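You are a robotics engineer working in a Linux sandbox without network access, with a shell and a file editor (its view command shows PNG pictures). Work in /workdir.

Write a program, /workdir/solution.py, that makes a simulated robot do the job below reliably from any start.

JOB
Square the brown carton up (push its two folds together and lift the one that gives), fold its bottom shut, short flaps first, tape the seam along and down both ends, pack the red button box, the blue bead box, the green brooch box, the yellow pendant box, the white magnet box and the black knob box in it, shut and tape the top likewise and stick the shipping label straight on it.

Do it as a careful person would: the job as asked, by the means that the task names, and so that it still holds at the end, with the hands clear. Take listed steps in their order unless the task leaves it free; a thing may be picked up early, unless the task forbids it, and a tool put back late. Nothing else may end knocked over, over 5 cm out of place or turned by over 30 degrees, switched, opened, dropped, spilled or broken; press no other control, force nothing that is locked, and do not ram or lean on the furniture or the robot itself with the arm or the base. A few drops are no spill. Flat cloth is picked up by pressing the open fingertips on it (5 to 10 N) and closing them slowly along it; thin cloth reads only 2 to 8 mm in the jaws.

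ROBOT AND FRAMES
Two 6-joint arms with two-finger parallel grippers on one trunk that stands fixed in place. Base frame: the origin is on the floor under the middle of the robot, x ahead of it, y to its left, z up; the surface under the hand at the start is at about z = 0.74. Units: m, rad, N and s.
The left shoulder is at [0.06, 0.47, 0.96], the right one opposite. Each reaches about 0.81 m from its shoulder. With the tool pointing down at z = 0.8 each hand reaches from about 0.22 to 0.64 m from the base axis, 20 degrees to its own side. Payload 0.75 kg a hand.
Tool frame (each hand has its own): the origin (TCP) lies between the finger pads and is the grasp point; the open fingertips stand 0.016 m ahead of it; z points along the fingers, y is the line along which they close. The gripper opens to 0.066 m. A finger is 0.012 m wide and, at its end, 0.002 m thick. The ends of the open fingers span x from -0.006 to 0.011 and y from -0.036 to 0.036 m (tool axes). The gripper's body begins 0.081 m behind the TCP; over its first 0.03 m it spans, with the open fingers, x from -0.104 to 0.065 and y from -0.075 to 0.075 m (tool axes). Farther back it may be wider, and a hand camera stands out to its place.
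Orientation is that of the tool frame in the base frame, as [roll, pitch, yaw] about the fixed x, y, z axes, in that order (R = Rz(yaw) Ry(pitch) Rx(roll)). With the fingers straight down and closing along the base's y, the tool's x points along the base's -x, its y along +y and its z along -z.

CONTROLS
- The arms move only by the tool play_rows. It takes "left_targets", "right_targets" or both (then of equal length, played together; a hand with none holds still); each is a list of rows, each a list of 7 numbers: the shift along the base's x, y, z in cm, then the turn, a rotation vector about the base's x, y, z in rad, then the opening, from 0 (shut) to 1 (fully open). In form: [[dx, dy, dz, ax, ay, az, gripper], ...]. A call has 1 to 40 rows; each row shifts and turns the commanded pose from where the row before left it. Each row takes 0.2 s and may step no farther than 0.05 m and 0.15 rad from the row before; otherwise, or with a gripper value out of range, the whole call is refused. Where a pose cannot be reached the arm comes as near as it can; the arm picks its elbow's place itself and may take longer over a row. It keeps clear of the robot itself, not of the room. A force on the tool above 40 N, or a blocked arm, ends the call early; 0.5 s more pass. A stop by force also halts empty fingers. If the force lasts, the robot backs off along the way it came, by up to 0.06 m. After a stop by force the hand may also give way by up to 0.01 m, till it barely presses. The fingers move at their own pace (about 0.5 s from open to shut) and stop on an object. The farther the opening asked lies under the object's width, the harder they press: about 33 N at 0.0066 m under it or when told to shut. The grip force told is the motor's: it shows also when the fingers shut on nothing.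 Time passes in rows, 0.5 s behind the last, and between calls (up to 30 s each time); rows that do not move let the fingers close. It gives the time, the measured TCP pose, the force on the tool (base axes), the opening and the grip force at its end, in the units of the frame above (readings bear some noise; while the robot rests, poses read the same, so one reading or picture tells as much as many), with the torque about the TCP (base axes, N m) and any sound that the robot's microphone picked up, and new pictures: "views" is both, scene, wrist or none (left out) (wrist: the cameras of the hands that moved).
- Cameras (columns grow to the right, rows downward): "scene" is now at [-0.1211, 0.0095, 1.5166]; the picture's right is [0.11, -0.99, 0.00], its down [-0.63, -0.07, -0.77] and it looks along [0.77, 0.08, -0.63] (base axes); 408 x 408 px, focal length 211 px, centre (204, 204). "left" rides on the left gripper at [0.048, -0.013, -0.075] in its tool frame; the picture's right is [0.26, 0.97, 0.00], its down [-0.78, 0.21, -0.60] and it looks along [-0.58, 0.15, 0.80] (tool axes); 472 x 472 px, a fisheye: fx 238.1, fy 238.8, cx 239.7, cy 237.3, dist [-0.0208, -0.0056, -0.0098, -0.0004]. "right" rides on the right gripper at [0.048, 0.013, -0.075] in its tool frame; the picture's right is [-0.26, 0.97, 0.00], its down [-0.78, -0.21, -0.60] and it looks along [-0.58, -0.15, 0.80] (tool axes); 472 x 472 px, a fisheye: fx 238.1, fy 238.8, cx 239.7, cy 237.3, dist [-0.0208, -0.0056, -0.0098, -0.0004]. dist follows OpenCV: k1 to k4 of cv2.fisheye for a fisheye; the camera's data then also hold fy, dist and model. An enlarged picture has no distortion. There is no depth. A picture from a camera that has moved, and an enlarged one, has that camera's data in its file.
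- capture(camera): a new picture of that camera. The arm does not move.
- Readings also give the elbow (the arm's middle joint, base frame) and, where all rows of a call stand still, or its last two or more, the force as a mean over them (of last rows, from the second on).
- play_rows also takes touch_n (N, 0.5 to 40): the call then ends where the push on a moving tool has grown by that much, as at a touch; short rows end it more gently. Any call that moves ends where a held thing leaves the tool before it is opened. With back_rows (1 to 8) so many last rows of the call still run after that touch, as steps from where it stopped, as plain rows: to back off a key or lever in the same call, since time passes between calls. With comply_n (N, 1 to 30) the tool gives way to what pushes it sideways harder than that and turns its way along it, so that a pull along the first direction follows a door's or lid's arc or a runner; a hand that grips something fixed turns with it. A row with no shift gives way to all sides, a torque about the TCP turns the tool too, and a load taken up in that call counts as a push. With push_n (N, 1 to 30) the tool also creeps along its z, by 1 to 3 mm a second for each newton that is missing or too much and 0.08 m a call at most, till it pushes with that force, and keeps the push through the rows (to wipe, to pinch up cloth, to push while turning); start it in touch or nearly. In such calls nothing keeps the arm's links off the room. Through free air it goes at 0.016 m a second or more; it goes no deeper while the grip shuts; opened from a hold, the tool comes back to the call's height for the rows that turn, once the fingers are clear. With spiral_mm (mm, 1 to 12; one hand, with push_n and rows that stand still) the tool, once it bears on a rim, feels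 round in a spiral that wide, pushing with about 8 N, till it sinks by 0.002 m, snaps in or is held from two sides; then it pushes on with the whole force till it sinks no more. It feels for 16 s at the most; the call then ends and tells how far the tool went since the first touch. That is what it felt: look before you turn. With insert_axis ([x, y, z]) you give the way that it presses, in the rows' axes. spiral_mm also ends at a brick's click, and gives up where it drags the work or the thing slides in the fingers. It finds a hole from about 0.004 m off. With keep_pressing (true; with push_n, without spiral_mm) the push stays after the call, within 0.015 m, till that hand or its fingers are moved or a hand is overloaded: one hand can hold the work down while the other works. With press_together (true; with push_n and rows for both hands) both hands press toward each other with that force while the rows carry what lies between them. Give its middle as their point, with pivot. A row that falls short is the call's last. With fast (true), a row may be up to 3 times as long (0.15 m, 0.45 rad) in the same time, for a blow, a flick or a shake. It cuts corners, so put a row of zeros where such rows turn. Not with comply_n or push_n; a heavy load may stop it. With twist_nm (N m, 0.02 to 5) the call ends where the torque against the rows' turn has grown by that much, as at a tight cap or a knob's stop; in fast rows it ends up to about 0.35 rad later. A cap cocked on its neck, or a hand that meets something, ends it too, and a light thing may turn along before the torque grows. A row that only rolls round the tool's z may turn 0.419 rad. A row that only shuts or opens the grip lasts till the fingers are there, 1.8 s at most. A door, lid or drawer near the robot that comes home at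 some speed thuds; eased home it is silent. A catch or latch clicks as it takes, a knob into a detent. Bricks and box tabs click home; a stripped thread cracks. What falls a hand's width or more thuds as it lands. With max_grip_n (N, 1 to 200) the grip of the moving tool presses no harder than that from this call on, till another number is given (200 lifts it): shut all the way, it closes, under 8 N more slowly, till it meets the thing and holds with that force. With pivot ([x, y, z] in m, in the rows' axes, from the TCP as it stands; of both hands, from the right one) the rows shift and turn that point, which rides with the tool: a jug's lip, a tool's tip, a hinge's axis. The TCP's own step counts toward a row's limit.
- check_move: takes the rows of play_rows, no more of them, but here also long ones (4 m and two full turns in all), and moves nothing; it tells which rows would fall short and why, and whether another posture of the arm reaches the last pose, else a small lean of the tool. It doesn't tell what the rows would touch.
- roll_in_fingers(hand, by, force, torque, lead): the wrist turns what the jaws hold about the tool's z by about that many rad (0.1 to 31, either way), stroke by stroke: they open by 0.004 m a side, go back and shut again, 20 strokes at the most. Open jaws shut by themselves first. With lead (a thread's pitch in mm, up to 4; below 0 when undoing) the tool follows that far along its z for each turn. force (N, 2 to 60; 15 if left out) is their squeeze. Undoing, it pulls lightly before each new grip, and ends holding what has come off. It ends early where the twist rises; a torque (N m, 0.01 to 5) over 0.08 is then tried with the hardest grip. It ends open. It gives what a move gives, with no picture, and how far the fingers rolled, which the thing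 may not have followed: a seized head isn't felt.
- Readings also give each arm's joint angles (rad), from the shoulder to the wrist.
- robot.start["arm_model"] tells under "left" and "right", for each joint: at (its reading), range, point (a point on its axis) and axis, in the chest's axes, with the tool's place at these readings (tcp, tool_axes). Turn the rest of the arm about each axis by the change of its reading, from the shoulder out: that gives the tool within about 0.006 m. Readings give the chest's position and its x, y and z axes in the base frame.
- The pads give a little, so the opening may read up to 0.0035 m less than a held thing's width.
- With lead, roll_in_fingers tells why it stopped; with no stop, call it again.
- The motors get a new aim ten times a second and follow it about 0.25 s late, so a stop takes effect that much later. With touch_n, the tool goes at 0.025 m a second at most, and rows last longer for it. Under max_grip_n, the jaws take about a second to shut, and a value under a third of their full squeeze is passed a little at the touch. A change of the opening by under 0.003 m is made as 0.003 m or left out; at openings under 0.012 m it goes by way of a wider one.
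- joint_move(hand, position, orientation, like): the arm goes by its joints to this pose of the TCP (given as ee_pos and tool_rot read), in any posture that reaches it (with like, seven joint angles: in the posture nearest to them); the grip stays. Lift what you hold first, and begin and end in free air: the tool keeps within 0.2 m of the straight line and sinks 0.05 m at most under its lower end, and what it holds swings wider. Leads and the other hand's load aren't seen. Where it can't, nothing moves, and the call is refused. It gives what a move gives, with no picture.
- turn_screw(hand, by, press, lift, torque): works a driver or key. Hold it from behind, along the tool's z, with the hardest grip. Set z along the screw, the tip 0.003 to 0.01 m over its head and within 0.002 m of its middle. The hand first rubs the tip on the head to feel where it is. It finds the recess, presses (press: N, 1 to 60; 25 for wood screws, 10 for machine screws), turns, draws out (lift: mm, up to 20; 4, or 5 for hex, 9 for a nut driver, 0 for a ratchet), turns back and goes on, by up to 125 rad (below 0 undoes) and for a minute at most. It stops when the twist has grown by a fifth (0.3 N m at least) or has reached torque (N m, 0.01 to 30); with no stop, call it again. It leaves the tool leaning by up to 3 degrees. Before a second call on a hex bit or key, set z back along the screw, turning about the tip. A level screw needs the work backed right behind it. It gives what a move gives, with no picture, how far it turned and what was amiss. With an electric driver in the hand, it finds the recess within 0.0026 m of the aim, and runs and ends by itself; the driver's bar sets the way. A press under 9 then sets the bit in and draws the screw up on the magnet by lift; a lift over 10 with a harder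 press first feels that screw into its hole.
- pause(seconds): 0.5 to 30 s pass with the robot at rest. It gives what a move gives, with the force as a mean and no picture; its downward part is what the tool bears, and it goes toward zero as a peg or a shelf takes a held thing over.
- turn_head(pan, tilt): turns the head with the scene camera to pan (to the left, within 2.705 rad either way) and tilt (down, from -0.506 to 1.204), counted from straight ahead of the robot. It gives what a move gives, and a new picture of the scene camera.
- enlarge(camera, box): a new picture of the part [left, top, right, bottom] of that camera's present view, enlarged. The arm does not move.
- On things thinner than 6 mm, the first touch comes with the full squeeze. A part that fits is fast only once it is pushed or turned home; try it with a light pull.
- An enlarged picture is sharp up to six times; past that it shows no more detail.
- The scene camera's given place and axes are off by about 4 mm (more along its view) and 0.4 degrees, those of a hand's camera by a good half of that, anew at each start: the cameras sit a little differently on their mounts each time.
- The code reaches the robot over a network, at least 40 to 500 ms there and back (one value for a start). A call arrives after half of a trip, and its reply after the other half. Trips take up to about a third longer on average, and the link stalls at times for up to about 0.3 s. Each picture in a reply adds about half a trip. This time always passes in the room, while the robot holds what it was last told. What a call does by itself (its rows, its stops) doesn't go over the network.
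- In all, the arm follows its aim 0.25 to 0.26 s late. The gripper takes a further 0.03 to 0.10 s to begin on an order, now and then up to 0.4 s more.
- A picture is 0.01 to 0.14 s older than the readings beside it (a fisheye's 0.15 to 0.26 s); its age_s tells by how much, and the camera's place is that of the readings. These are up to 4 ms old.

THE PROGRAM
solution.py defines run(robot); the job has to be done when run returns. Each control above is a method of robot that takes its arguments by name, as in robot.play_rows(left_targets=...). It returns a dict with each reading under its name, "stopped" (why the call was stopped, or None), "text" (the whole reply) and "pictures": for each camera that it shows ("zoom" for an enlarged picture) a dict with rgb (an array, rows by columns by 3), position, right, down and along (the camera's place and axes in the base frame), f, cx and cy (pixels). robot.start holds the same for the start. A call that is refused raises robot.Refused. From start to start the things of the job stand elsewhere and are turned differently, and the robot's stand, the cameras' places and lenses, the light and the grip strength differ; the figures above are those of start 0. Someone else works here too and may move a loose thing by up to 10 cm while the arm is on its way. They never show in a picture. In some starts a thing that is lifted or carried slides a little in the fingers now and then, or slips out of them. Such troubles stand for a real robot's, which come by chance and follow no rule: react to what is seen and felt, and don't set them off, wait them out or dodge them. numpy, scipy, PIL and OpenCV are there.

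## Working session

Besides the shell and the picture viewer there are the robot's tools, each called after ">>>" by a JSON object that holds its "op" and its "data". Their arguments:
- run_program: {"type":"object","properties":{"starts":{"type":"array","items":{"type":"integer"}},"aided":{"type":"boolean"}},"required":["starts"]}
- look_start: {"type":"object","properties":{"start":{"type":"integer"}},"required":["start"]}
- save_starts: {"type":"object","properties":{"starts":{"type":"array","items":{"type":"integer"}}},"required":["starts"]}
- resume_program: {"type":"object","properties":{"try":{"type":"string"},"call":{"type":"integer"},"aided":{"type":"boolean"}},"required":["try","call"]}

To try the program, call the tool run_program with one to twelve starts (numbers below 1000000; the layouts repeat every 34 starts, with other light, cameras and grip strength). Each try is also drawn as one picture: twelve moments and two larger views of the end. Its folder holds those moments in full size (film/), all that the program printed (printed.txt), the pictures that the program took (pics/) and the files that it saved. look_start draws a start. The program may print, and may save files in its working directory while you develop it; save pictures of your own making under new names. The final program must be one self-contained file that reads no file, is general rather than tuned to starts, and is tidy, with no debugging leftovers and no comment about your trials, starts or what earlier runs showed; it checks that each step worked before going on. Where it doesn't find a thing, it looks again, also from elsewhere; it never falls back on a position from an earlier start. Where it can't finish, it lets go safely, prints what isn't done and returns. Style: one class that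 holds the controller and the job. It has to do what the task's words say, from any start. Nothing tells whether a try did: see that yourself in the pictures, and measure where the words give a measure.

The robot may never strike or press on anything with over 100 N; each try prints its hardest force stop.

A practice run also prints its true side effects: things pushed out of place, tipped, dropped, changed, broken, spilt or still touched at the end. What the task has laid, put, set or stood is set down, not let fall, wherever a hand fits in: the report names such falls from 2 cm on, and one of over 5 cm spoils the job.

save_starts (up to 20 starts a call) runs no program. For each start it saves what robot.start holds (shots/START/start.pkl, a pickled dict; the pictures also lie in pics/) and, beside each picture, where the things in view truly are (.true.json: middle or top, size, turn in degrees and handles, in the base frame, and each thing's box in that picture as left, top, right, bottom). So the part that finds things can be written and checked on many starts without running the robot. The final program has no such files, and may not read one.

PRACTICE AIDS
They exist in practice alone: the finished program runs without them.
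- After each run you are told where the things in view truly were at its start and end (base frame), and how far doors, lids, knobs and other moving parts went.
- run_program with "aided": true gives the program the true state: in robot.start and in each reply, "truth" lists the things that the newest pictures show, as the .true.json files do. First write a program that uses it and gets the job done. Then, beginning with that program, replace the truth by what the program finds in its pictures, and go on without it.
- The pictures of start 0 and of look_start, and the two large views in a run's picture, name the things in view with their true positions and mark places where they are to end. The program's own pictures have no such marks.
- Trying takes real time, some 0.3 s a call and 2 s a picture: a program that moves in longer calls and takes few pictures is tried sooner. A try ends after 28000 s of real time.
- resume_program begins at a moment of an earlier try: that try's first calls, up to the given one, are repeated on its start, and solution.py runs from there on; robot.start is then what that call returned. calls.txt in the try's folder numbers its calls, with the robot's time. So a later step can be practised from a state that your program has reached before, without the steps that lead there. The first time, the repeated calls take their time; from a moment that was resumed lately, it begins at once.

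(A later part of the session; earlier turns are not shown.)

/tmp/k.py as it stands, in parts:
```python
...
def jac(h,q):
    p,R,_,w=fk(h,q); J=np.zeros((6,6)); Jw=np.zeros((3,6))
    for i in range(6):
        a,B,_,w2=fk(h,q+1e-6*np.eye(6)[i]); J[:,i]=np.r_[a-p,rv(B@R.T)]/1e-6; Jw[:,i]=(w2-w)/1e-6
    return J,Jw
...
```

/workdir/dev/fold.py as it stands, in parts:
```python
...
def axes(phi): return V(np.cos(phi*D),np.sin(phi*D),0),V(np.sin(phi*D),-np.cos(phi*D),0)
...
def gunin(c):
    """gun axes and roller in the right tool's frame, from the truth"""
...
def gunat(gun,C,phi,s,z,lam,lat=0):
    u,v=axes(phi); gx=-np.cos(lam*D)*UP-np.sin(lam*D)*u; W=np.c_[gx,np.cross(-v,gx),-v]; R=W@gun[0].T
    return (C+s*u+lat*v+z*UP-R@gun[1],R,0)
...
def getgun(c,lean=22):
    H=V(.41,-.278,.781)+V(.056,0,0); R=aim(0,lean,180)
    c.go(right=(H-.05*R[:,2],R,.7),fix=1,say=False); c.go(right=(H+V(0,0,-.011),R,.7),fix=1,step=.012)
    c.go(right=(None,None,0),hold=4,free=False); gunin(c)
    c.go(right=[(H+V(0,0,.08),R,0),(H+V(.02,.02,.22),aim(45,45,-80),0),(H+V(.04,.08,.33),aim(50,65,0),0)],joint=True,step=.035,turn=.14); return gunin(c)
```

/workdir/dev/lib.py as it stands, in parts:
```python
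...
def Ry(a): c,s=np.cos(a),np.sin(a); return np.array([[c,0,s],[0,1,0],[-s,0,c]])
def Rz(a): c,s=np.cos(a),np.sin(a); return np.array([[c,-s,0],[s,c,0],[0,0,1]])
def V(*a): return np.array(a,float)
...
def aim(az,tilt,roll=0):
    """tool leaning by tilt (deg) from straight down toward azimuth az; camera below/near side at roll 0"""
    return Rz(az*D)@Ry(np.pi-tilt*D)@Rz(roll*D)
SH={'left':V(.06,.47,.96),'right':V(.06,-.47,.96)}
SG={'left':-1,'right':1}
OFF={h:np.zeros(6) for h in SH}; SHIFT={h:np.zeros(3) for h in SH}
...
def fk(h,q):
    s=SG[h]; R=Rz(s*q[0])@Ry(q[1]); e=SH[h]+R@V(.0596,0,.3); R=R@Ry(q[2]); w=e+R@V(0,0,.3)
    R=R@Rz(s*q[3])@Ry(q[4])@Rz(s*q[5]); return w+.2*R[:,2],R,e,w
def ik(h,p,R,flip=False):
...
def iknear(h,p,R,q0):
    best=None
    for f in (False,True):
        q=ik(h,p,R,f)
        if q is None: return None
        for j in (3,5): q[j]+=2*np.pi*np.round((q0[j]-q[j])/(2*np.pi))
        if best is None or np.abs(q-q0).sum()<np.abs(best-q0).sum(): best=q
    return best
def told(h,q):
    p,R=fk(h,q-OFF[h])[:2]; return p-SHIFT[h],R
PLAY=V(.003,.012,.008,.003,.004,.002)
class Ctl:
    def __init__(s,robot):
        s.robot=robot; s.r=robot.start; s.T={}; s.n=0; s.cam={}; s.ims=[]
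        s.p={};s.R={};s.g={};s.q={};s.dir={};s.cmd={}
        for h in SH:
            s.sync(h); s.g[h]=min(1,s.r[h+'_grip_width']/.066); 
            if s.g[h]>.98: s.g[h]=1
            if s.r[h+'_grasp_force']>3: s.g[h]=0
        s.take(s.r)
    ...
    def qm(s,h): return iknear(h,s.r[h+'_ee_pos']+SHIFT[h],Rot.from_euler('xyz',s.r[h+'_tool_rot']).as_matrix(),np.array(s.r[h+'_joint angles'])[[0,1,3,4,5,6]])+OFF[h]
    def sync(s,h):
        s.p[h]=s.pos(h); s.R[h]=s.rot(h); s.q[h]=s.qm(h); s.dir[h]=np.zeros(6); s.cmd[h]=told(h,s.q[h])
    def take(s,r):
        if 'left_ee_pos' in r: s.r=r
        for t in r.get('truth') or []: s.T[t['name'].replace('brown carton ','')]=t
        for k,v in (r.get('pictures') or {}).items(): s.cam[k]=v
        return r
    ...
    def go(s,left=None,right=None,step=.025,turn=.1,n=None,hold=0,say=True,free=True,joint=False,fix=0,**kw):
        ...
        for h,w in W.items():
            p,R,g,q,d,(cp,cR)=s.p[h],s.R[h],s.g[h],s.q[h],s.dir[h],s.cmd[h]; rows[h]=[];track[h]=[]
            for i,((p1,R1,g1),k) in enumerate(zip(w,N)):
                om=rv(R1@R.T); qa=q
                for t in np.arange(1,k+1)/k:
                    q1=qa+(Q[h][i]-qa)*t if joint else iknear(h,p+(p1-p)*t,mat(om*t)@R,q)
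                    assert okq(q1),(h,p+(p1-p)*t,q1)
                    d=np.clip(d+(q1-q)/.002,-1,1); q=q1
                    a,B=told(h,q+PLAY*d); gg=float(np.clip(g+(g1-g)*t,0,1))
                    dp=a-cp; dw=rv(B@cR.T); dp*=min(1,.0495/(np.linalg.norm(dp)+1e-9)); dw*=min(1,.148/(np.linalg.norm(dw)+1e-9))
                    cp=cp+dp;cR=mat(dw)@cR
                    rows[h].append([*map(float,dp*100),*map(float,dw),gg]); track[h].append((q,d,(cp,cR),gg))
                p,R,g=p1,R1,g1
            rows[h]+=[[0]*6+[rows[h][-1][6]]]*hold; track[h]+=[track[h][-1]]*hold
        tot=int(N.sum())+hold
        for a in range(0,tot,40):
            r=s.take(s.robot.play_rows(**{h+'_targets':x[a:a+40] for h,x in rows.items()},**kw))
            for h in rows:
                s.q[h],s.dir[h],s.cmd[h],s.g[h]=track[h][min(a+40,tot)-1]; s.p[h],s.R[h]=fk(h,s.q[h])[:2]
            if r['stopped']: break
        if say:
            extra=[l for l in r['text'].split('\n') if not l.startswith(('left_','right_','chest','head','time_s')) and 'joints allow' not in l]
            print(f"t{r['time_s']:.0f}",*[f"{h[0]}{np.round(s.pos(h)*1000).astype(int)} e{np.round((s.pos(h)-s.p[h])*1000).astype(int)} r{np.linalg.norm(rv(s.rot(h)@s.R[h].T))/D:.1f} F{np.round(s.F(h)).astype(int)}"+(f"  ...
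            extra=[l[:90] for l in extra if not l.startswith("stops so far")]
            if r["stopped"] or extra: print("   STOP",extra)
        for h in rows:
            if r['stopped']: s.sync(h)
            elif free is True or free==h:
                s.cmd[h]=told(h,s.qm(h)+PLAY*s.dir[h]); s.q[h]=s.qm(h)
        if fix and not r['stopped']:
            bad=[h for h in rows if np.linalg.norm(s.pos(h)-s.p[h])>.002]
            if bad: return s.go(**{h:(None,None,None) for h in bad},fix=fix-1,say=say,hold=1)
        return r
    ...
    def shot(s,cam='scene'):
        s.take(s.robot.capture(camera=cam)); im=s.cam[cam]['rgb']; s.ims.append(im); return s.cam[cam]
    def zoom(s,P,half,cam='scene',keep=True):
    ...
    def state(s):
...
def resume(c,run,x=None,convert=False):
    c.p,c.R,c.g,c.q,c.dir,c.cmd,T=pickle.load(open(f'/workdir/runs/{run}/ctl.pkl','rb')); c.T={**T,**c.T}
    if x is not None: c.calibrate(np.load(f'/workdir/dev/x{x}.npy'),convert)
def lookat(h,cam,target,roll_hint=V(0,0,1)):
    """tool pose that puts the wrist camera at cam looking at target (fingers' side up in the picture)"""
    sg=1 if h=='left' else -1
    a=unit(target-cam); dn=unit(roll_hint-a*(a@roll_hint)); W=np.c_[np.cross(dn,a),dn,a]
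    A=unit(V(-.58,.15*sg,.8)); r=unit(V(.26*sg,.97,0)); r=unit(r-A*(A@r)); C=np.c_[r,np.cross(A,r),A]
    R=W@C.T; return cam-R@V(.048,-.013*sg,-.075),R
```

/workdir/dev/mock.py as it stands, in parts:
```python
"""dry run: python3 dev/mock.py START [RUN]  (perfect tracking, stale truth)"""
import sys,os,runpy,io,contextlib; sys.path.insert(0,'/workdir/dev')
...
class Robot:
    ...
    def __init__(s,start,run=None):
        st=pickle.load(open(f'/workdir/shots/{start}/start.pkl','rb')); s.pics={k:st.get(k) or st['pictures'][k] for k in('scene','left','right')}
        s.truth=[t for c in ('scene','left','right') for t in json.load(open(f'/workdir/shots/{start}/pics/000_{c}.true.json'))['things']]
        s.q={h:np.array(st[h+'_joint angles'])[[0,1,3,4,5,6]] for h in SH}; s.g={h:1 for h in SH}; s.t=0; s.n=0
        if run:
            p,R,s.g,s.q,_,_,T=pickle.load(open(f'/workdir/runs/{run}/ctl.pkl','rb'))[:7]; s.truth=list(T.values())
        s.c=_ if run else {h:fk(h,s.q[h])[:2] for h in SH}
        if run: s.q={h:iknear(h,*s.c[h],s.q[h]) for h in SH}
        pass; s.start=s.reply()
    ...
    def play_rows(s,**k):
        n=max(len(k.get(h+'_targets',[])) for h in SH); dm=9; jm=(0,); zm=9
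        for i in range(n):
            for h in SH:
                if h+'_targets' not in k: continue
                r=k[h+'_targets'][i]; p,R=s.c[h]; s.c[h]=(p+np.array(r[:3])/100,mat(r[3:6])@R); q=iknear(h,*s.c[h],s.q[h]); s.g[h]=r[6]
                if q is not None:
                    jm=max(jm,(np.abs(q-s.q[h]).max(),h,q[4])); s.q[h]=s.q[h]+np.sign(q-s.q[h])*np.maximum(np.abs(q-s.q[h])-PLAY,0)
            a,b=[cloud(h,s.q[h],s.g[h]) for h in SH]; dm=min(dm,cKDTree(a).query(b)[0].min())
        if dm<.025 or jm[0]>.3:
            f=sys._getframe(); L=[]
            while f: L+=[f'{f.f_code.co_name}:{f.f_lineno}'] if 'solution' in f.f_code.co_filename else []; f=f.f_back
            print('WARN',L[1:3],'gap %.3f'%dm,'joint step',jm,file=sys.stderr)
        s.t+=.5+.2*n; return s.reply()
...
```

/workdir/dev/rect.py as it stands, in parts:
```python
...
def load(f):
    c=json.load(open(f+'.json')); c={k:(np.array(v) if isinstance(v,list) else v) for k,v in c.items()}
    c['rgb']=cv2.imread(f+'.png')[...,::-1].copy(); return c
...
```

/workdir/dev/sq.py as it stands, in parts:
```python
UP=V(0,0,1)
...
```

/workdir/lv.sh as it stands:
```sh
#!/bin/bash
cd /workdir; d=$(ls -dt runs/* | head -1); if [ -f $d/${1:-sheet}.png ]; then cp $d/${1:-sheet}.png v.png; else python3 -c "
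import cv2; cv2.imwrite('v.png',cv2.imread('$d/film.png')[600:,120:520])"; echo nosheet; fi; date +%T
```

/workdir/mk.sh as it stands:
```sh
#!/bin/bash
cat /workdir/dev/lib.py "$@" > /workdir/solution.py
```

```bash
cd /workdir && cat > /tmp/k3.py <<'E'
exec(open('/tmp/k.py').read().split('for st in')[0])
def feats(h,q):
    p,R,e,w=fk(h,q); s=SG[h]; A=Rz(s*q[0]); R3=A@Ry(q[1]+q[2]); R4=R3@Rz(s*q[3])
    ax=[s*V(0,0,1),A[:,1],A[:,1],s*R3[:,2],R4[:,1],s*R[:,2]]; g=V(0,0,-1)
    t=lambda j,r: ax[j]@np.cross(r,g)
    return [np.array([t(j,e-SH[h])*(j==1),t(j,w-e)*(j<3),t(j,R[:,2]),t(j,R[:,0])]) for j in range(6)]
for st in(4,10,16):
  L=pickle.load(open(f'/workdir/runs/047_start{st}/log.pkl','rb'))
  for h in SH:
    tag=[l[0] for l in L[1:]]; qc,q,W=[np.array([l[1][h][i] for l in L]) for i in range(3)]
    mv=np.diff(q,axis=0); qc,q,W=qc[1:],q[1:],W[1:]; JJ=[jac(h,a) for a in q]
    gun=np.array([t[1] and h=='right' for t in tag],bool); ok=np.array([t[0]!='pause' for t in tag])
    Ft=np.array([feats(h,a) for a in q]); tau=np.array([-J[1].T@w[:3] for J,w in zip(JJ,W)])
    Ji=np.array([np.linalg.inv(J[0])@np.block([[np.eye(3),np.zeros((3,3))],[np.zeros((3,3)),fk(h,a)[1]]]) for J,a in zip(JJ,q)])
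    tg=np.array([J[0].T@np.r_[0,0,-1,np.cross(fk(h,a)[1]@V(.04,-.018,.035),V(0,0,-1))] for J,a in zip(JJ,q)])*gun[:,None]
    for mode in(0,1):
        M=(np.abs(mv)>.004)&ok[:,None]
        if mode: M[:,:3]=True
        def res(x):
            e=qc-q+Ji@x[:6]; S=np.sign(mv); G=tg.copy()
            if mode: S[:,:3]=tau[:,:3]; G[:,:3]=0
            return (e-S*x[6:12]+G*x[12:18]+np.einsum('njk,jk->nj',Ft,x[18:].reshape(6,4)))*M
        x=least_squares(lambda x:np.r_[res(x).ravel(),1e-3*x],np.zeros(42),loss='soft_l1',f_scale=.003).x; r=res(x)
        print(st,h,mode,'off',x[:6],'play',x[6:12],'\n   rms',np.sqrt((r**2).sum(0)/M.sum(0)),'w/K',x[12:18],'\n  ',*x[18:].reshape(6,4)[1:])
E
python3 /tmp/k3.py
```

```text
4 left 0 off [ 0.0005 -0.0002  0.0046  0.005  -0.017  -0.0004] play [0.0033 0.0152 0.0092 0.0029 0.0039 0.0041] 
   rms [0.0031 0.0046 0.0055 0.0037 0.0039 0.0048] w/K [ 0. -0. -0.  0.  0. -0.] 
   [ 0.0727  0.0287  0.0042 -0.0026] [0.     0.0255 0.0065 0.0034] [ 0.     -0.      0.0151  0.0018] [-0.     -0.     -0.0064 -0.0042] [ 0.      0.      0.     -0.0095]
4 left 1 off [ 0.0007 -0.0003  0.0046  0.005  -0.0173 -0.0002] play [0.0115 0.0141 0.0084 0.0029 0.0039 0.0041] 
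   rms [0.0039 0.0057 0.0054 0.0037 0.004  0.0048] w/K [ 0. -0. -0. -0. -0.  0.] 
   [ 0.0362  0.0196  0.0067 -0.0034] [0.     0.0216 0.0056 0.0018] [-0.     -0.      0.0153  0.0015] [-0.      0.     -0.0054 -0.0042] [ 0.      0.      0.     -0.0094]
4 right 0 off [ 0.0002  0.0001  0.0133 -0.026  -0.0131 -0.0007] play [0.0035 0.0179 0.0111 0.005  0.0053 0.0073] 
   rms [0.0038 0.0043 0.0068 0.0054 0.0048 0.0054] w/K [-0.      0.0248  0.0038  0.0465  0.0131  0.4341] 
   [ 0.0435  0.04   -0.004  -0.0039] [-0.      0.0185  0.003   0.0013] [ 0.     -0.      0.0194  0.0079] [-0.      0.      0.007   0.0032] [ 0.      0.      0.     -0.0146]
4 right 1 off [ 0.0001 -0.0002  0.0133 -0.0259 -0.0132 -0.0002] play [0.0074 0.014  0.0083 0.005  0.0053 0.0073] 
   rms [0.0048 0.007  0.0072 0.0054 0.0049 0.0054] w/K [ 0.      0.     -0.      0.0461  0.0139  0.4195] 
   [ 0.0117  0.0261 -0.0144 -0.0144] [ 0.      0.0129 -0.0076 -0.0028] [ 0.     -0.      0.0197  0.0077] [0.     0.     0.0067 0.0032] [ 0.      0.      0.     -0.0142]
10 left 0 off [-0.0005  0.0002  0.0027  0.0057 -0.0121 -0.0012] play [0.004  0.0177 0.0104 0.0038 0.0044 0.0047] 
   rms [0.0034 0.0061 0.004  0.0049 0.0038 0.006 ] w/K [ 0.  0.  0.  0.  0. -0.] 
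   [ 0.0708  0.0368  0.0058 -0.0001] [ 0.      0.0178 -0.0002  0.002 ] [ 0.     -0.      0.0125 -0.0003] [ 0.      0.      0.0029 -0.0019] [ 0.      0.      0.     -0.0124]
10 left 1 off [-0.0002  0.      0.0028  0.0056 -0.0127 -0.001 ] play [0.0094 0.0154 0.0088 0.0039 0.0044 0.0046] 
   rms [0.0043 0.0051 0.0041 0.0048 0.0038 0.006 ] w/K [ 0. -0. -0. -0. -0.  0.] 
   [ 0.0473  0.0215  0.0109 -0.0006] [0.     0.0181 0.0015 0.0027] [ 0.      0.      0.0129 -0.001 ] [ 0.      0.      0.0041 -0.002 ] [ 0.      0.      0.     -0.0126]
10 right 0 off [ 0.0009  0.0002  0.0136 -0.0236 -0.0135 -0.0022] play [0.0031 0.0181 0.0102 0.004  0.0051 0.0054] 
   rms [0.0032 0.0038 0.0048 0.0057 0.0041 0.0066] w/K [0.     0.0134 0.0215 0.1356 0.0134 0.4911] 
   [ 0.0372  0.0361  0.0013 -0.001 ] [ 0.      0.0331 -0.0091 -0.0011] [0.     0.     0.0119 0.0042] [ 0.     -0.      0.0088  0.0026] [ 0.      0.      0.     -0.0048]
10 right 1 off [ 0.001   0.0001  0.0139 -0.0232 -0.014  -0.0019] play [0.0074 0.0144 0.0096 0.004  0.0051 0.0055] 
   rms [0.004  0.0058 0.0047 0.0058 0.004  0.0066] w/K [ 0.     -0.      0.      0.1414  0.0136  0.4682] 
   [ 0.0042  0.0235 -0.0203 -0.0121] [-0.      0.033  -0.0128 -0.0025] [-0.      0.      0.0104  0.0032] [0.     0.     0.0087 0.0031] [ 0.      0.      0.     -0.0019]
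16 left 0 off [-0.      0.0003  0.0045  0.0076 -0.0124  0.0005] play [0.0036 0.017  0.0092 0.0032 0.0052 0.0049] 
   rms [0.0024 0.0051 0.0035 0.0048 0.003  0.0053] w/K [-0.  0. -0.  0. -0. -0.] 
   [ 0.0521  0.0489 -0.0022 -0.0001] [0.     0.0185 0.0059 0.001 ] [-0.      0.      0.0056  0.0011] [-0.      0.     -0.0001 -0.0003] [ 0.      0.      0.     -0.0031]
16 left 1 off [-0.0001  0.0004  0.0044  0.0076 -0.0125  0.0002] play [0.0099 0.0142 0.0083 0.0032 0.0052 0.005 ] 
   rms [0.0035 0.0045 0.0038 0.0047 0.003  0.0052] w/K [-0. -0.  0. -0. -0. -0.] 
   [ 0.0284  0.0353  0.0035 -0.0004] [0.     0.0178 0.0072 0.003 ] [-0.     -0.      0.0058  0.0009] [ 0.     -0.     -0.0003 -0.0008] [ 0.      0.      0.     -0.0034]
16 right 0 off [-0.0011 -0.0007  0.0128 -0.026  -0.0105 -0.0018] play [0.004  0.0183 0.0093 0.0029 0.0048 0.0052] 
   rms [0.0019 0.003  0.0028 0.0045 0.0031 0.005 ] w/K [-0.      0.015   0.0063  0.1094  0.0578  0.5481] 
   [ 0.0461  0.0435  0.005  -0.0007] [ 0.      0.0113  0.0033 -0.0001] [-0.     -0.      0.0128  0.0045] [-0.     -0.     -0.0009  0.0004] [ 0.      0.      0.     -0.0114]
16 right 1 off [-0.0011 -0.0009  0.0127 -0.026  -0.0103 -0.0013] play [0.0107 0.0134 0.0087 0.0028 0.0048 0.0052] 
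   rms [0.0036 0.0052 0.0041 0.0045 0.0031 0.005 ] w/K [ 0.     -0.      0.      0.1088  0.0567  0.5528] 
   [-0.0059  0.0289 -0.014  -0.0139] [ 0.      0.0079 -0.0072 -0.0038] [-0.      0.      0.0133  0.0047] [-0.      0.     -0.001   0.0006] [ 0.      0.      0.     -0.0119]
```

```bash
cd /workdir && cat > /tmp/k4.py <<'E'
exec(open('/tmp/k3.py').read().split('for st in(4,10,16):\n  L')[0])
DS=[]
for st in(4,10,16):
  L=pickle.load(open(f'/workdir/runs/047_start{st}/log.pkl','rb'))
  for h in SH:
    tag=[l[0] for l in L[1:]]; qc,q,W=[np.array([l[1][h][i] for l in L]) for i in range(3)]
    mv=np.diff(q,axis=0); qc,q,W=qc[1:],q[1:],W[1:]; JJ=[jac(h,a) for a in q]
    gun=np.array([t[1] and h=='right' for t in tag],bool); ok=np.array([t[0]!='pause' for t in tag])
    Ft=np.array([feats(h,a) for a in q]); tau=np.array([-J[1].T@w[:3] for J,w in zip(JJ,W)])
    Ji=np.array([np.linalg.inv(J[0])@np.block([[np.eye(3),np.zeros((3,3))],[np.zeros((3,3)),fk(h,a)[1]]]) for J,a in zip(JJ,q)])
    tg=np.array([J[0].T@np.r_[0,0,-1,np.cross(fk(h,a)[1]@V(.04,-.018,.035),V(0,0,-1))] for J,a in zip(JJ,q)])*gun[:,None]
    DS.append(dict(e=qc-q,Ji=Ji,S=np.sign(mv),M=(np.abs(mv)>.005)&ok[:,None],G=Ft@V(25.4,17.8,1.1,-.15),tg=tg,tau=tau,gun=gun,J=np.array([j[0] for j in JJ]),big=np.array([t[0]=='big' for t in tag]),n=(st,h)))
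# torque readings
for j in range(3):
    A=np.vstack([np.c_[d['S'][:,j],d['S'][:,j]*np.abs(d['G'][:,j]+4*d['tg'][:,j]),-d['tg'][:,j],d['G'][:,j]][d['M'][:,j]] for d in DS]); y=np.concatenate([d['tau'][d['M'][:,j],j] for d in DS])
    k=np.linalg.lstsq(A,y,rcond=None)[0]; print('tau',j,k,np.std(y-A@k))
def res(x):
    a,b,c,w=x[:24].reshape(4,6); R=[]
    for i,d in enumerate(DS):
        R.append((d['e']+d['Ji']@x[24+6*i:30+6*i]-d['S']*(a+b*np.abs(d['G']+4*d['tg']))+c*d['G']+w*d['tg'])*d['M'])
    return R
x=least_squares(lambda x:np.r_[np.vstack(res(x)).ravel(),1e-3*x],np.zeros(60),loss='soft_l1',f_scale=.003).x
print(x[:24].reshape(4,6)); 
for r,d in zip(res(x),DS):
    print(d['n'],np.sqrt((r**2).sum(0)/d['M'].sum(0)),'bias',(r*d['S']).sum(0)/d['M'].sum(0),'xyz',np.std(np.einsum('nij,nj->ni',d['J'],r),0)[:3])
E
python3 /tmp/k4.py
```

```text
tau 0 [ 1.4632e-01 -6.4282e+09  3.2680e+10  0.0000e+00] 0.19632171351737399
tau 1 [ 0.4762  0.0868  2.9722 -0.0484] 0.28437072375065203
tau 2 [ 1.2277 -0.0314  2.7465 -0.0161] 0.2394069774426696
[[ 0.0037  0.0084  0.0062  0.0027  0.0046  0.0042]
 [-0.      0.0013  0.0006  0.0027  0.0005  0.0481]
 [ 0.      0.0024  0.0011  0.0066  0.0025  0.0683]
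 [ 0.      0.0173  0.0087  0.11    0.0383  0.5428]]
(4, 'left') [0.0032 0.0047 0.0056 0.0041 0.0042 0.0048] bias [-0.0002 -0.0018 -0.0006 -0.0003 -0.001  -0.0009] xyz [0.0011 0.0008 0.0014]
(4, 'right') [0.0036 0.0038 0.0069 0.0056 0.0049 0.006 ] bias [-0.0001 -0.0003  0.0012  0.0005  0.001   0.0016] xyz [0.0013 0.001  0.0016]
(10, 'left') [0.0031 0.0054 0.0043 0.0053 0.0038 0.0063] bias [ 0.0004 -0.0001  0.0014  0.     -0.0005 -0.0005] xyz [0.0009 0.0008 0.0015]
(10, 'right') [0.0034 0.0031 0.0044 0.006  0.0041 0.0068] bias [-0.0005  0.0006  0.0006  0.0001  0.0004 -0.0009] xyz [0.0009 0.0008 0.0011]
(16, 'left') [0.0023 0.0025 0.0037 0.0046 0.0031 0.0052] bias [-0.      0.0001 -0.0002  0.0003  0.0004  0.0002] xyz [0.0007 0.0006 0.0008]
(16, 'right') [0.0019 0.0021 0.0029 0.0047 0.003  0.0053] bias [ 0.0004  0.0005 -0.001  -0.0009 -0.0002 -0.0009] xyz [0.0007 0.0006 0.0009]
```

```bash
cd /workdir
python3 - <<'E'
s=open('dev/lib.py').read()
s=s.replace("class Ctl:",'''LOAD={h:0 for h in SH}
def servo(h,q,d):
    p,R,e,w=fk(h,q); s=SG[h]; y=Rz(s*q[0])[:,1]; R3=Rz(s*q[0])@Ry(q[1]+q[2])
    ax=np.array([V(0,0,0),y,y,s*R3[:,2],(R3@Rz(s*q[3]))[:,1],s*R[:,2]]); t=lambda r: ax@V(-r[1],r[0],0)
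    te=t(e-SH[h])*V(0,1,0,0,0,0); tw=t(w-e)*V(0,1,1,0,0,0)
    G=25.4*te+17.8*tw+t(R@V(-.15,0,1.1)); tg=LOAD[h]*(te+tw+t(R@V(.04,-.018,.235)))
    return q+d*(V(.0037,.0084,.0062,.0027,.0046,.0042)+V(0,.0013,.0006,.0027,.0005,0)*np.abs(G+4*tg))-V(0,.0024,.0011,.0066,.0025,.068)*G-V(0,.0173,.0087,.11,.038,.54)*tg
class Ctl:''')
s=s.replace("told(h,q+PLAY*d)","told(h,servo(h,q,d))").replace("told(h,s.qm(h)+PLAY*s.dir[h])","told(h,servo(h,s.qm(h),s.dir[h]))").replace("s.cmd[h]=told(h,s.q[h])","s.cmd[h]=told(h,servo(h,s.q[h],0))")
open('dev/lib.py','w').write(s)
s=open('dev/mock.py').read()
s=s.replace("s.q[h]=s.q[h]+np.sign(q-s.q[h])*np.maximum(np.abs(q-s.q[h])-PLAY,0)","mid=servo(h,s.q[h],0); pl=servo(h,s.q[h],1)-mid; s.q[h]=s.q[h]+np.sign(q-mid)*np.maximum(np.abs(q-mid)-pl,0)")
s=s.replace("else {h:fk(h,s.q[h])[:2] for h in SH}","else {h:fk(h,servo(h,s.q[h],0))[:2] for h in SH}")
open('dev/mock.py','w').write(s)
s=open('dev/fold.py').read()
s=s.replace('c.go(right=(None,None,0),hold=4,free=False); gunin(c)\n    c.go(right=[(H+V(0,0,.08)','c.go(right=(None,None,0),hold=4,free=False); gunin(c); LOAD["right"]=1\n    c.go(right=[(H+V(0,0,.08)')
open('dev/fold.py','w').write(s)
E
cat > dev/e23.py <<'E'
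def main(c):
    resume(c,'044_start4',4,False); C,phi=V(.429,.088,0),145; zh=.912; u,v=axes(phi)
    gun=getgun(c); c.take(c.robot.turn_head(pan=0,tilt=.75))
    c.go(right=gunat(gun,C,phi,-.15,.93,-5,-.05),joint=True); gun=gunin(c)
    c.go(right=gunat(gun,C,phi,-.135,.87,-5),fix=1); gun=gunin(c); c.shot('left')
    c.go(right=gunat(gun,C,phi,-.109,.87,-5),free=False,step=.005,hold=3); gunin(c); c.state()
    c.go(right=gunat(gun,C,phi,-.111,.914,-5),free=False,step=.006); gunin(c)
    W=[gunat(gun,C,phi,-.105-.009*np.cos(a*D),.914+.011*np.sin(a*D),-5) for a in(45,90)]+[gunat(gun,C,phi,-.09,.921,-5)]
    c.go(right=W,free=False,step=.006); gunin(c); c.zoom(C-.08*u+.92*UP,.12)
    c.go(right=gunat(gun,C,phi,0,.918,0),free=False,step=.008); gunin(c); c.state(); c.zoom(C-.04*u+.92*UP,.16); c.shot('left')
E
./mk.sh dev/sq.py dev/fold.py dev/e23.py; timeout 60 python3 dev/mock.py 4 044_start4
```

```text
mock ok 25 s 18 calls
```

>>> {"op": "resume_program", "data": {"try": "044_start4", "call": 146, "aided": true}}

```text
start 4: the program ran to its end; ended at 184 s after 35 calls; force stops 0; side effects: tape gun is still touched; carton back bottom is still touched; carton front bottom is still touched; picture: runs/048_start4/film.png
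truly, at the start (base frame, m): red button box middle [0.395, 0.397, 0.769], turned -87.0 degrees; brown carton inside top [0.423, 0.1, 0.818], turned -90.0 degrees; blue bead box middle [0.395, 0.303, 0.769], turned -94.0 degrees; green brooch box middle [0.485, 0.397, 0.769], turned -89.0 degrees; yellow pendant box middle [0.485, 0.303, 0.769], turned -87.0 degrees; white magnet box middle [0.575, 0.397, 0.769], turned -94.0 degrees; black knob box middle [0.575, 0.303, 0.769], turned -89.0 degrees; shipping label middle [0.5, -0.407, 0.827], turned -90.0 degrees; brown carton back bottom flap middle [0.379, -0.05, 0.751], turned to 0.0 degrees (shut 90.0, open 0.0); brown carton front bottom flap middle [0.379, 0.1, 0.742], turned to 0.0 degrees (shut 90.0, open 0.0); brown carton left bottom flap middle [0.383, 0.13, 0.748], turned to 0.0 degrees (shut 90.0, open 0.0); brown carton back wall middle [0.466, -0.05, 0.751], turned to 178.0 degrees (shut 90.0, open 0.0); brown carton left wall middle [0.465, 0.13, 0.748], turned to 2.0 degrees (shut 90.0, open 0.0); brown carton back top flap middle [0.552, -0.05, 0.751], turned to 0.0 degrees (shut 90.0, open 0.0); brown carton front top flap middle [0.552, 0.1, 0.742], turned to 0.0 degrees (shut 90.0, open 0.0); brown carton left top flap middle [0.548, 0.13, 0.748], turned to 0.0 degrees (shut 90.0, open 0.0)
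truly, at the end (base frame, m): brown carton middle [0.385, 0.025, 0.864], turned -35.0 degrees; red button box middle [0.395, 0.397, 0.769], turned -87.0 degrees; brown carton inside top [0.429, 0.088, 0.906], turned -35.0 degrees; blue bead box middle [0.395, 0.303, 0.769], turned -94.0 degrees; green brooch box middle [0.485, 0.397, 0.769], turned -89.0 degrees; yellow pendant box middle [0.485, 0.303, 0.769], turned -87.0 degrees; white magnet box middle [0.575, 0.397, 0.769], turned -94.0 degrees; black knob box middle [0.575, 0.303, 0.769], turned -89.0 degrees; shipping label middle [0.5, -0.407, 0.827], turned -90.0 degrees; brown carton left bottom flap middle [0.374, 0.128, 0.908], turned to 90.0 degrees (shut 90.0, open 0.0); red tape gun middle [0.47, 0.06, 1.068], turned 57.0 degrees; brown carton left wall middle [0.343, 0.15, 0.864], turned to 89.8 degrees (shut 90.0, open 0.0); brown carton front bottom flap middle [0.407, 0.056, 0.912], turned to 90.0 degrees (shut 90.0, open 0.0); brown carton back bottom flap middle [0.452, 0.119, 0.912], turned to 90.3 degrees (shut 90.0, open 0.0); brown carton back wall middle [0.474, 0.15, 0.864], turned to 90.2 degrees (shut 90.0, open 0.0); brown carton right bottom flap middle [0.486, 0.048, 0.908], turned to 90.0 degrees (shut 90.0, open 0.0)
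truly, parts that move: brown carton back bottom flap turns from 90 (shut) to 0 (open) degrees: 0 at the start, 0 to 90.3 on the way, 90.3 at the end; brown carton front bottom flap turns from 90 (shut) to 0 (open) degrees: 0 at the start, 0 to 90 on the way, 90 at the end; brown carton left bottom flap turns from 90 (shut) to 0 (open) degrees: 0 at the start, 0 to 90 on the way, 90 at the end; brown carton back wall turns from 90 (shut) to 0 (open) degrees: 178 at the start, 90.1 to 178 on the way, 90.2 at the end; brown carton left wall turns from 90 (shut) to 0 (open) degrees: 2 at the start, 2 to 89.9 on the way, 89.8 at the end; brown carton back top flap turns from 90 (shut) to 0 (open) degrees: 0 at the start, 0 to 0 on the way, 0 at the end; brown carton front top flap turns from 90 (shut) to 0 (open) degrees: 0 at the start, 0 to 0 on the way, 0 at the end; brown carton left top flap turns from 90 (shut) to 0 (open) degrees: 0 at the start, 0 to 0 on the way, 0 at the end
t160 r[ 470 -280  771] e[ 4 -2  1] r0.3 F[-7 -3  6] w45.9/0
t161 r[ 465 -276  771] e[-1  2  1] r0.4 F[ 6  3 -3] w45.9/0
t162 r[ 465 -276  771] e[-1  2  1] r0.2 F[-7 -2  7] w21.8/34
   gun in tool [ 39. -18.   5.] [-48.  -3. -30.] beta 22.1 yaw 1.3
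t167 r[ 504 -197 1111] e[-2  1  0] r0.4 F[ 0  0 -8] w21.8/33
   gun in tool [ 41. -15.   7.] [-43.   3. -32.] beta 25.0 yaw -0.6
t171 r[ 572  -60 1104] e[ 0  0 -4] r0.4 F[-11  -7  -7] w21.8/33
   gun in tool [ 42. -15.   8.] [-42.   3. -31.] beta 25.1 yaw -0.8
t172 r[ 588  -12 1047] e[ 0 -1 -2] r0.3 F[-10  -7  -5] w21.8/33
   gun in tool [ 42. -15.   7.] [-43.   3. -33.] beta 25.3 yaw -0.5
t175 r[ 572    0 1051] e[ 5 -4  3] r1.4 F[12  5 -6] w21.8/33
   gun in tool [ 41. -15.   8.] [-43.   3. -33.] beta 25.7 yaw -0.4
    C[0.385, 0.025, 0.864] yaw-35.0 tilt90 bbf=90 bw=90 fbf=89 in[0.429, 0.088, 0.906] -35.0 lbf=90 lw=90 rbf=90
t178 r[ 571    1 1099] e[ 2 -3  7] r0.2 F[-8 -6 -8] w21.8/33
   gun in tool [ 42. -15.   7.] [-43.   3. -32.] beta 25.0 yaw -0.7
t180 r[ 550   16 1105] e[-1  0  6] r0.3 F[14  9  0] w21.8/33
   gun in tool [ 42. -14.   8.] [-43.   4. -32.] beta 25.3 yaw -0.5
t184 r[ 464   75 1108] e[-1 -1  8] r0.5 F[ 8 10 -2] w21.8/33
   gun in tool [ 41. -14.   9.] [-44.   4. -32.] beta 25.6 yaw -0.6
    C[0.385, 0.025, 0.864] yaw-35.0 tilt90 bbf=90 bw=90 fbf=90 in[0.429, 0.088, 0.906] -35.0 lbf=90 lw=90 rbf=90
```

```bash
cd /workdir && ./lv.sh; tail -1 $(ls -dt runs/* | head -1)/calls.txt
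```

```text
14:55:20
181 184.0 s capture
```

View /workdir/v.png

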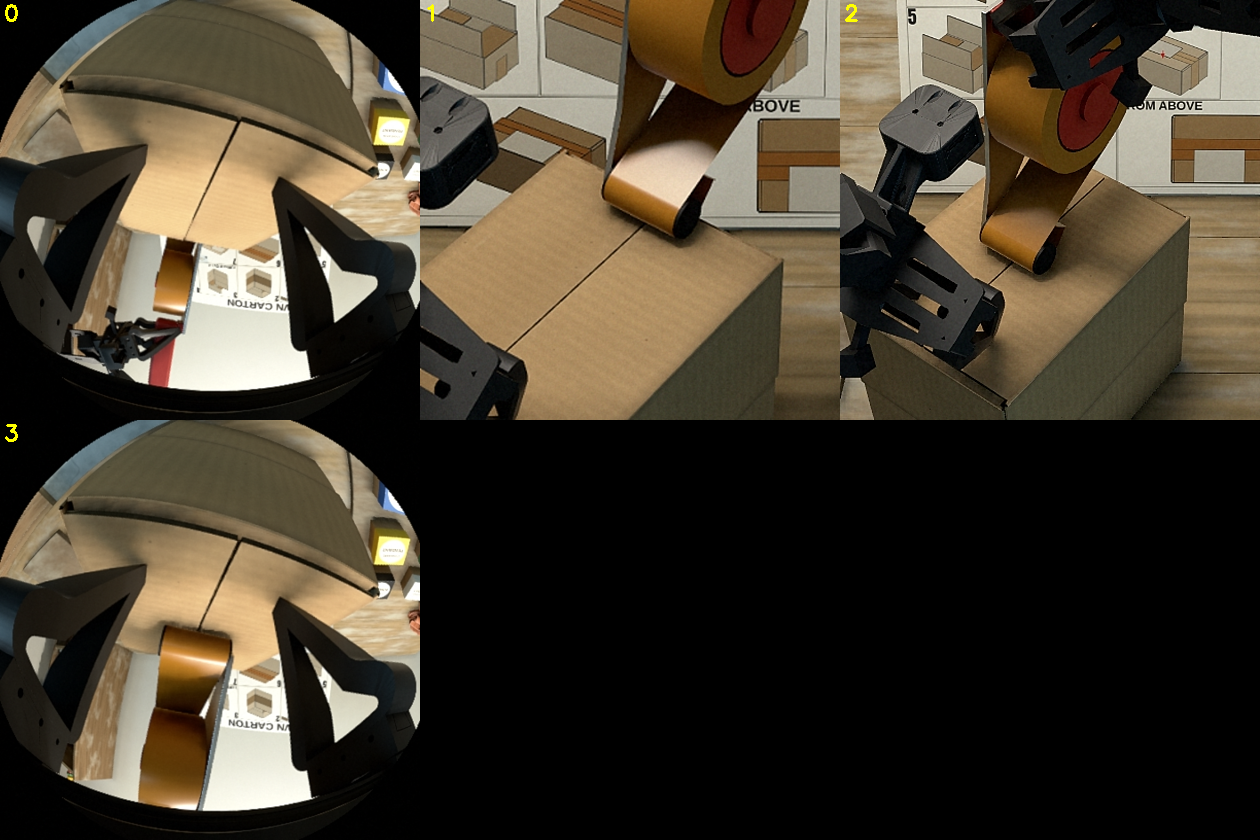

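```bash
cd /workdir && sed -i 's/if r\["stopped"\] or extra: print("   STOP",extra)/if r["stopped"] or extra: print("   STOP",extra)\n        elif "heard" in r["text"] or r["stopped"]: print("   ",[l[:90] for l in r["text"].split("\\n") if "heard" in l],r["stopped"])/' dev/lib.py
cat > dev/e25.py <<'E'
def main(c):
    resume(c,'046_start4',4,False); C,phi=V(.429,.088,0),145; zh=.912; u,v=axes(phi); LOAD['right']=1
    h='right'; qc=iknear(h,c.cmd[h][0]+SHIFT[h],c.cmd[h][1],c.q[h])+OFF[h]
    G=Ry(-25.3*D)@np.diag([1.,-1,-1]); gun=G,V(.04,-.015,.007)+G@V(.141,-.051,0)
    c.go(right=gunat(gun,C,phi,-.10,.917,-5),free=False,step=.01); gunin(c); c.zoom(C-.08*u+.92*UP,.12)
    c.go(right=gunat(gun,C,phi,-.10,.95,-5),free=False,step=.006); gunin(c); c.zoom(C-.08*u+.92*UP,.12)
    c.go(right=gunat(gun,C,phi,-.07,.96,-5),free=False,step=.006); gunin(c); c.zoom(C-.08*u+.92*UP,.12)
    c.go(right=[gunat(gun,C,phi,-.07,.92,-5),gunat(gun,C,phi,0,.92,-5)],free=False,step=.006); gunin(c); c.zoom(C-.04*u+.92*UP,.16)
    c.go(right=gunat(gun,C,phi,-.03,.99,-5),free=False,step=.006); gunin(c); c.zoom(C-.04*u+.92*UP,.16)
    c.go(right=gunat(gun,C,phi,-.1,1.0,-5,-.17),free=False)
    c.go(left=(c.p['left']+.1*UP,None,1),say=False)
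    p,R=lookat('left',V(.60,.06,1.0),V(.53,.03,.86),V(1,-.7,0)); print(ik('left',p,R))
    c.go(left=(V(.6,.08,.97),aim(-35,55,150),1),joint=True,say=False); c.shot('left'); c.state()
E
./mk.sh dev/sq.py dev/fold.py dev/e25.py; timeout 60 python3 dev/mock.py 4 046_start4
```

```text
mock ok 23 s 16 calls
```

>>> {"op": "resume_program", "data": {"try": "046_start4", "call": 179, "aided": true}}

```text
start 4: the program ran to its end; ended at 208 s after 25 calls; force stops 1, the hardest at 40 N; side effects: tape gun is still touched; picture: runs/049_start4/film.png
truly, at the start (base frame, m): red button box middle [0.395, 0.397, 0.769], turned -87.0 degrees; brown carton inside top [0.423, 0.1, 0.818], turned -90.0 degrees; blue bead box middle [0.395, 0.303, 0.769], turned -94.0 degrees; green brooch box middle [0.485, 0.397, 0.769], turned -89.0 degrees; yellow pendant box middle [0.485, 0.303, 0.769], turned -87.0 degrees; white magnet box middle [0.575, 0.397, 0.769], turned -94.0 degrees; black knob box middle [0.575, 0.303, 0.769], turned -89.0 degrees; shipping label middle [0.5, -0.407, 0.827], turned -90.0 degrees; brown carton back bottom flap middle [0.379, -0.05, 0.751], turned to 0.0 degrees (shut 90.0, open 0.0); brown carton front bottom flap middle [0.379, 0.1, 0.742], turned to 0.0 degrees (shut 90.0, open 0.0); brown carton left bottom flap middle [0.383, 0.13, 0.748], turned to 0.0 degrees (shut 90.0, open 0.0); brown carton back wall middle [0.466, -0.05, 0.751], turned to 178.0 degrees (shut 90.0, open 0.0); brown carton left wall middle [0.465, 0.13, 0.748], turned to 2.0 degrees (shut 90.0, open 0.0); brown carton back top flap middle [0.552, -0.05, 0.751], turned to 0.0 degrees (shut 90.0, open 0.0); brown carton front top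 flap middle [0.552, 0.1, 0.742], turned to 0.0 degrees (shut 90.0, open 0.0); brown carton left top flap middle [0.548, 0.13, 0.748], turned to 0.0 degrees (shut 90.0, open 0.0)
truly, at the end (base frame, m): brown carton middle [0.383, 0.025, 0.864], turned -36.0 degrees; red button box middle [0.395, 0.397, 0.769], turned -87.0 degrees; brown carton inside top [0.428, 0.087, 0.906], turned -36.0 degrees; blue bead box middle [0.395, 0.303, 0.769], turned -94.0 degrees; green brooch box middle [0.485, 0.397, 0.769], turned -89.0 degrees; yellow pendant box middle [0.485, 0.303, 0.769], turned -87.0 degrees; white magnet box middle [0.575, 0.397, 0.769], turned -94.0 degrees; black knob box middle [0.575, 0.303, 0.769], turned -89.0 degrees; shipping label middle [0.5, -0.407, 0.827], turned -90.0 degrees; red tape gun middle [0.508, 0.01, 1.081], turned -165.0 degrees; brown carton right bottom flap middle [0.484, 0.047, 0.909], turned to 89.0 degrees (shut 90.0, open 0.0); brown carton right wall middle [0.515, 0.025, 0.864], turned to 89.6 degrees (shut 90.0, open 0.0); brown carton back bottom flap middle [0.452, 0.119, 0.92], turned to 77.8 degrees (shut 90.0, open 0.0); brown carton back wall middle [0.474, 0.149, 0.864], turned to 90.4 degrees (shut 90.0, open 0.0); brown carton front bottom flap middle [0.405, 0.055, 0.92], turned to 78.0 degrees (shut 90.0, open 0.0); carton leaflet middle [0.765, 0.025, 0.873], turned -90.0 degrees
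truly, parts that move: brown carton back bottom flap turns from 90 (shut) to 0 (open) degrees: 0 at the start, 0 to 90.3 on the way, 77.8 at the end; brown carton front bottom flap turns from 90 (shut) to 0 (open) degrees: 0 at the start, 0 to 89.9 on the way, 78 at the end; brown carton left bottom flap turns from 90 (shut) to 0 (open) degrees: 0 at the start, 0 to 90 on the way, 89 at the end; brown carton back wall turns from 90 (shut) to 0 (open) degrees: 178 at the start, 90.1 to 178 on the way, 90.4 at the end; brown carton left wall turns from 90 (shut) to 0 (open) degrees: 2 at the start, 2 to 89.9 on the way, 89.6 at the end; brown carton back top flap turns from 90 (shut) to 0 (open) degrees: 0 at the start, 0 to 0.2 on the way, 0.2 at the end; brown carton front top flap turns from 90 (shut) to 0 (open) degrees: 0 at the start, 0 to 0 on the way, 0 at the end; brown carton left top flap turns from 90 (shut) to 0 (open) degrees: 0 at the start, 0 to 0 on the way, 0 at the end
t187 r[ 560    9 1118] e[ 0 -1 25] r2.5 F[-13  -8  -9] w21.8/33
   STOP ['heard: rip']
   gun in tool [ 44. -14.   4.] [-43.   1. -29.] beta 20.7 yaw 0.8
t189 r[ 561    8 1152] e[ 2 -2 25] r2.7 F[-13 -10 -10] w21.8/34
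   gun in tool [ 45. -13.   4.] [-42.   2. -29.] beta 20.9 yaw 1.1
t191 r[ 535   27 1163] e[ 0  0 27] r2.6 F[14 11  2] w21.8/33
   gun in tool [ 44. -13.   5.] [-43.   3. -28.] beta 20.9 yaw 0.3
t196 r[ 477   68 1123] e[ 0  1 27] r2.7 F[11 11  0] w21.8/34
   gun in tool [ 44. -13.   5.] [-43.   3. -28.] beta 20.8 yaw 0.3
t199 r[ 502   49 1192] e[ 0 -1 26] r2.6 F[-13 -11 -12] w21.8/33
   STOP ['heard: snap']
   gun in tool [ 45. -13.   5.] [-43.   2. -28.] beta 20.6 yaw 1.0
t201 r[ 510   27 1122] e[ 48 157 -55] r4.5 F[-7 -7 -8] w21.8/33
   STOP ['stopped in row 4 (right hand): the force on the tool passed its limit at 40 N (the reading']
None
    C[0.383, 0.025, 0.864] yaw-36.0 tilt90 bbf=78 bw=90 fbf=78 in[0.428, 0.087, 0.906] -36.0 rbf=89 rw=90
```

```bash
cd /workdir && ./lv.sh; tail -1 $(ls -dt runs/* | head -1)/calls.txt
```

```text
14:58:20
204 208.3 s capture
```

View /workdir/v.png

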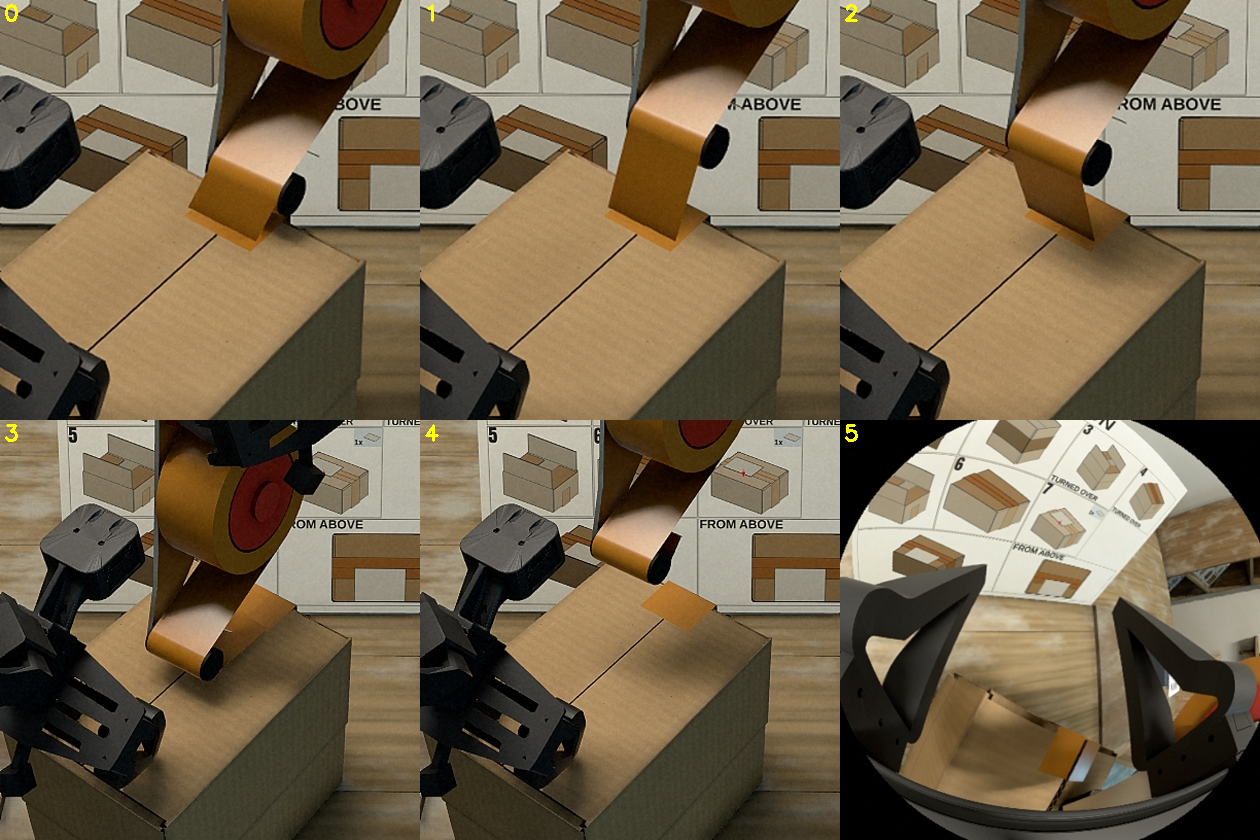

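```bash
cd /workdir
sed -n '166,172p' runs/048_start4/calls.txt; grep -n "17[0-9].[0-9] s" runs/048_start4/calls.txt | head -8
cat > dev/e25.py <<'E'
def main(c):
    resume(c,'044_start4',4,False); C,phi=V(.429,.088,0),145; zh=.912; u,v=axes(phi); LOAD['right']=1
    c.sync('right'); c.g['right']=0; gun=gunin(c) if not MOCK else gunin(c)
    if MOCK: c.go(right=gunat(gun,C,phi,-.15,.93,-5,-.05),joint=True)
    c.go(right=gunat(gun,C,phi,-.135,.87,-5),fix=1)
    def tw():
        h='right'; print('      dq',np.round((c.q[h]-c.qm(h))*1000),'T',c.r['right_ft_torque']); gunin(c)
    for s in(-.107,-.097,-.087):
        c.go(right=gunat(gun,C,phi,s,.87,-5),free=False,step=.005,hold=2); tw()
    c.go(right=gunat(gun,C,phi,-.087,.89,-5),free=False,step=.005); tw()
    c.go(right=gunat(gun,C,phi,-.087,.91,-5),free=False,step=.005); tw()
    c.go(right=gunat(gun,C,phi,-.092,.93,-5),free=False,step=.005); tw(); c.zoom(C-.08*u+.92*UP,.12)
    c.go(right=gunat(gun,C,phi,-.07,.918,-5),free=False,step=.005); tw(); c.zoom(C-.08*u+.92*UP,.12)
    c.go(right=gunat(gun,C,phi,0.02,.918,5),free=False,step=.008); tw(); c.state(); c.zoom(C-.04*u+.92*UP,.16)
E
./mk.sh dev/sq.py dev/fold.py dev/e25.py; timeout 60 python3 dev/mock.py 4 044_start4
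```

```text
166 175.2 s capture
167 175.3 s capture
168 175.4 s capture
169 177.6 s play_rows
170 177.7 s capture
171 177.8 s capture
172 179.8 s play_rows
158:158 170.9 s play_rows
159:159 171.0 s capture
160:160 171.1 s capture
161:161 172.5 s play_rows
162:162 172.6 s capture
163:163 172.7 s capture
164:164 172.7 s capture
165:165 175.2 s play_rows
mock ok 19 s 15 calls
```

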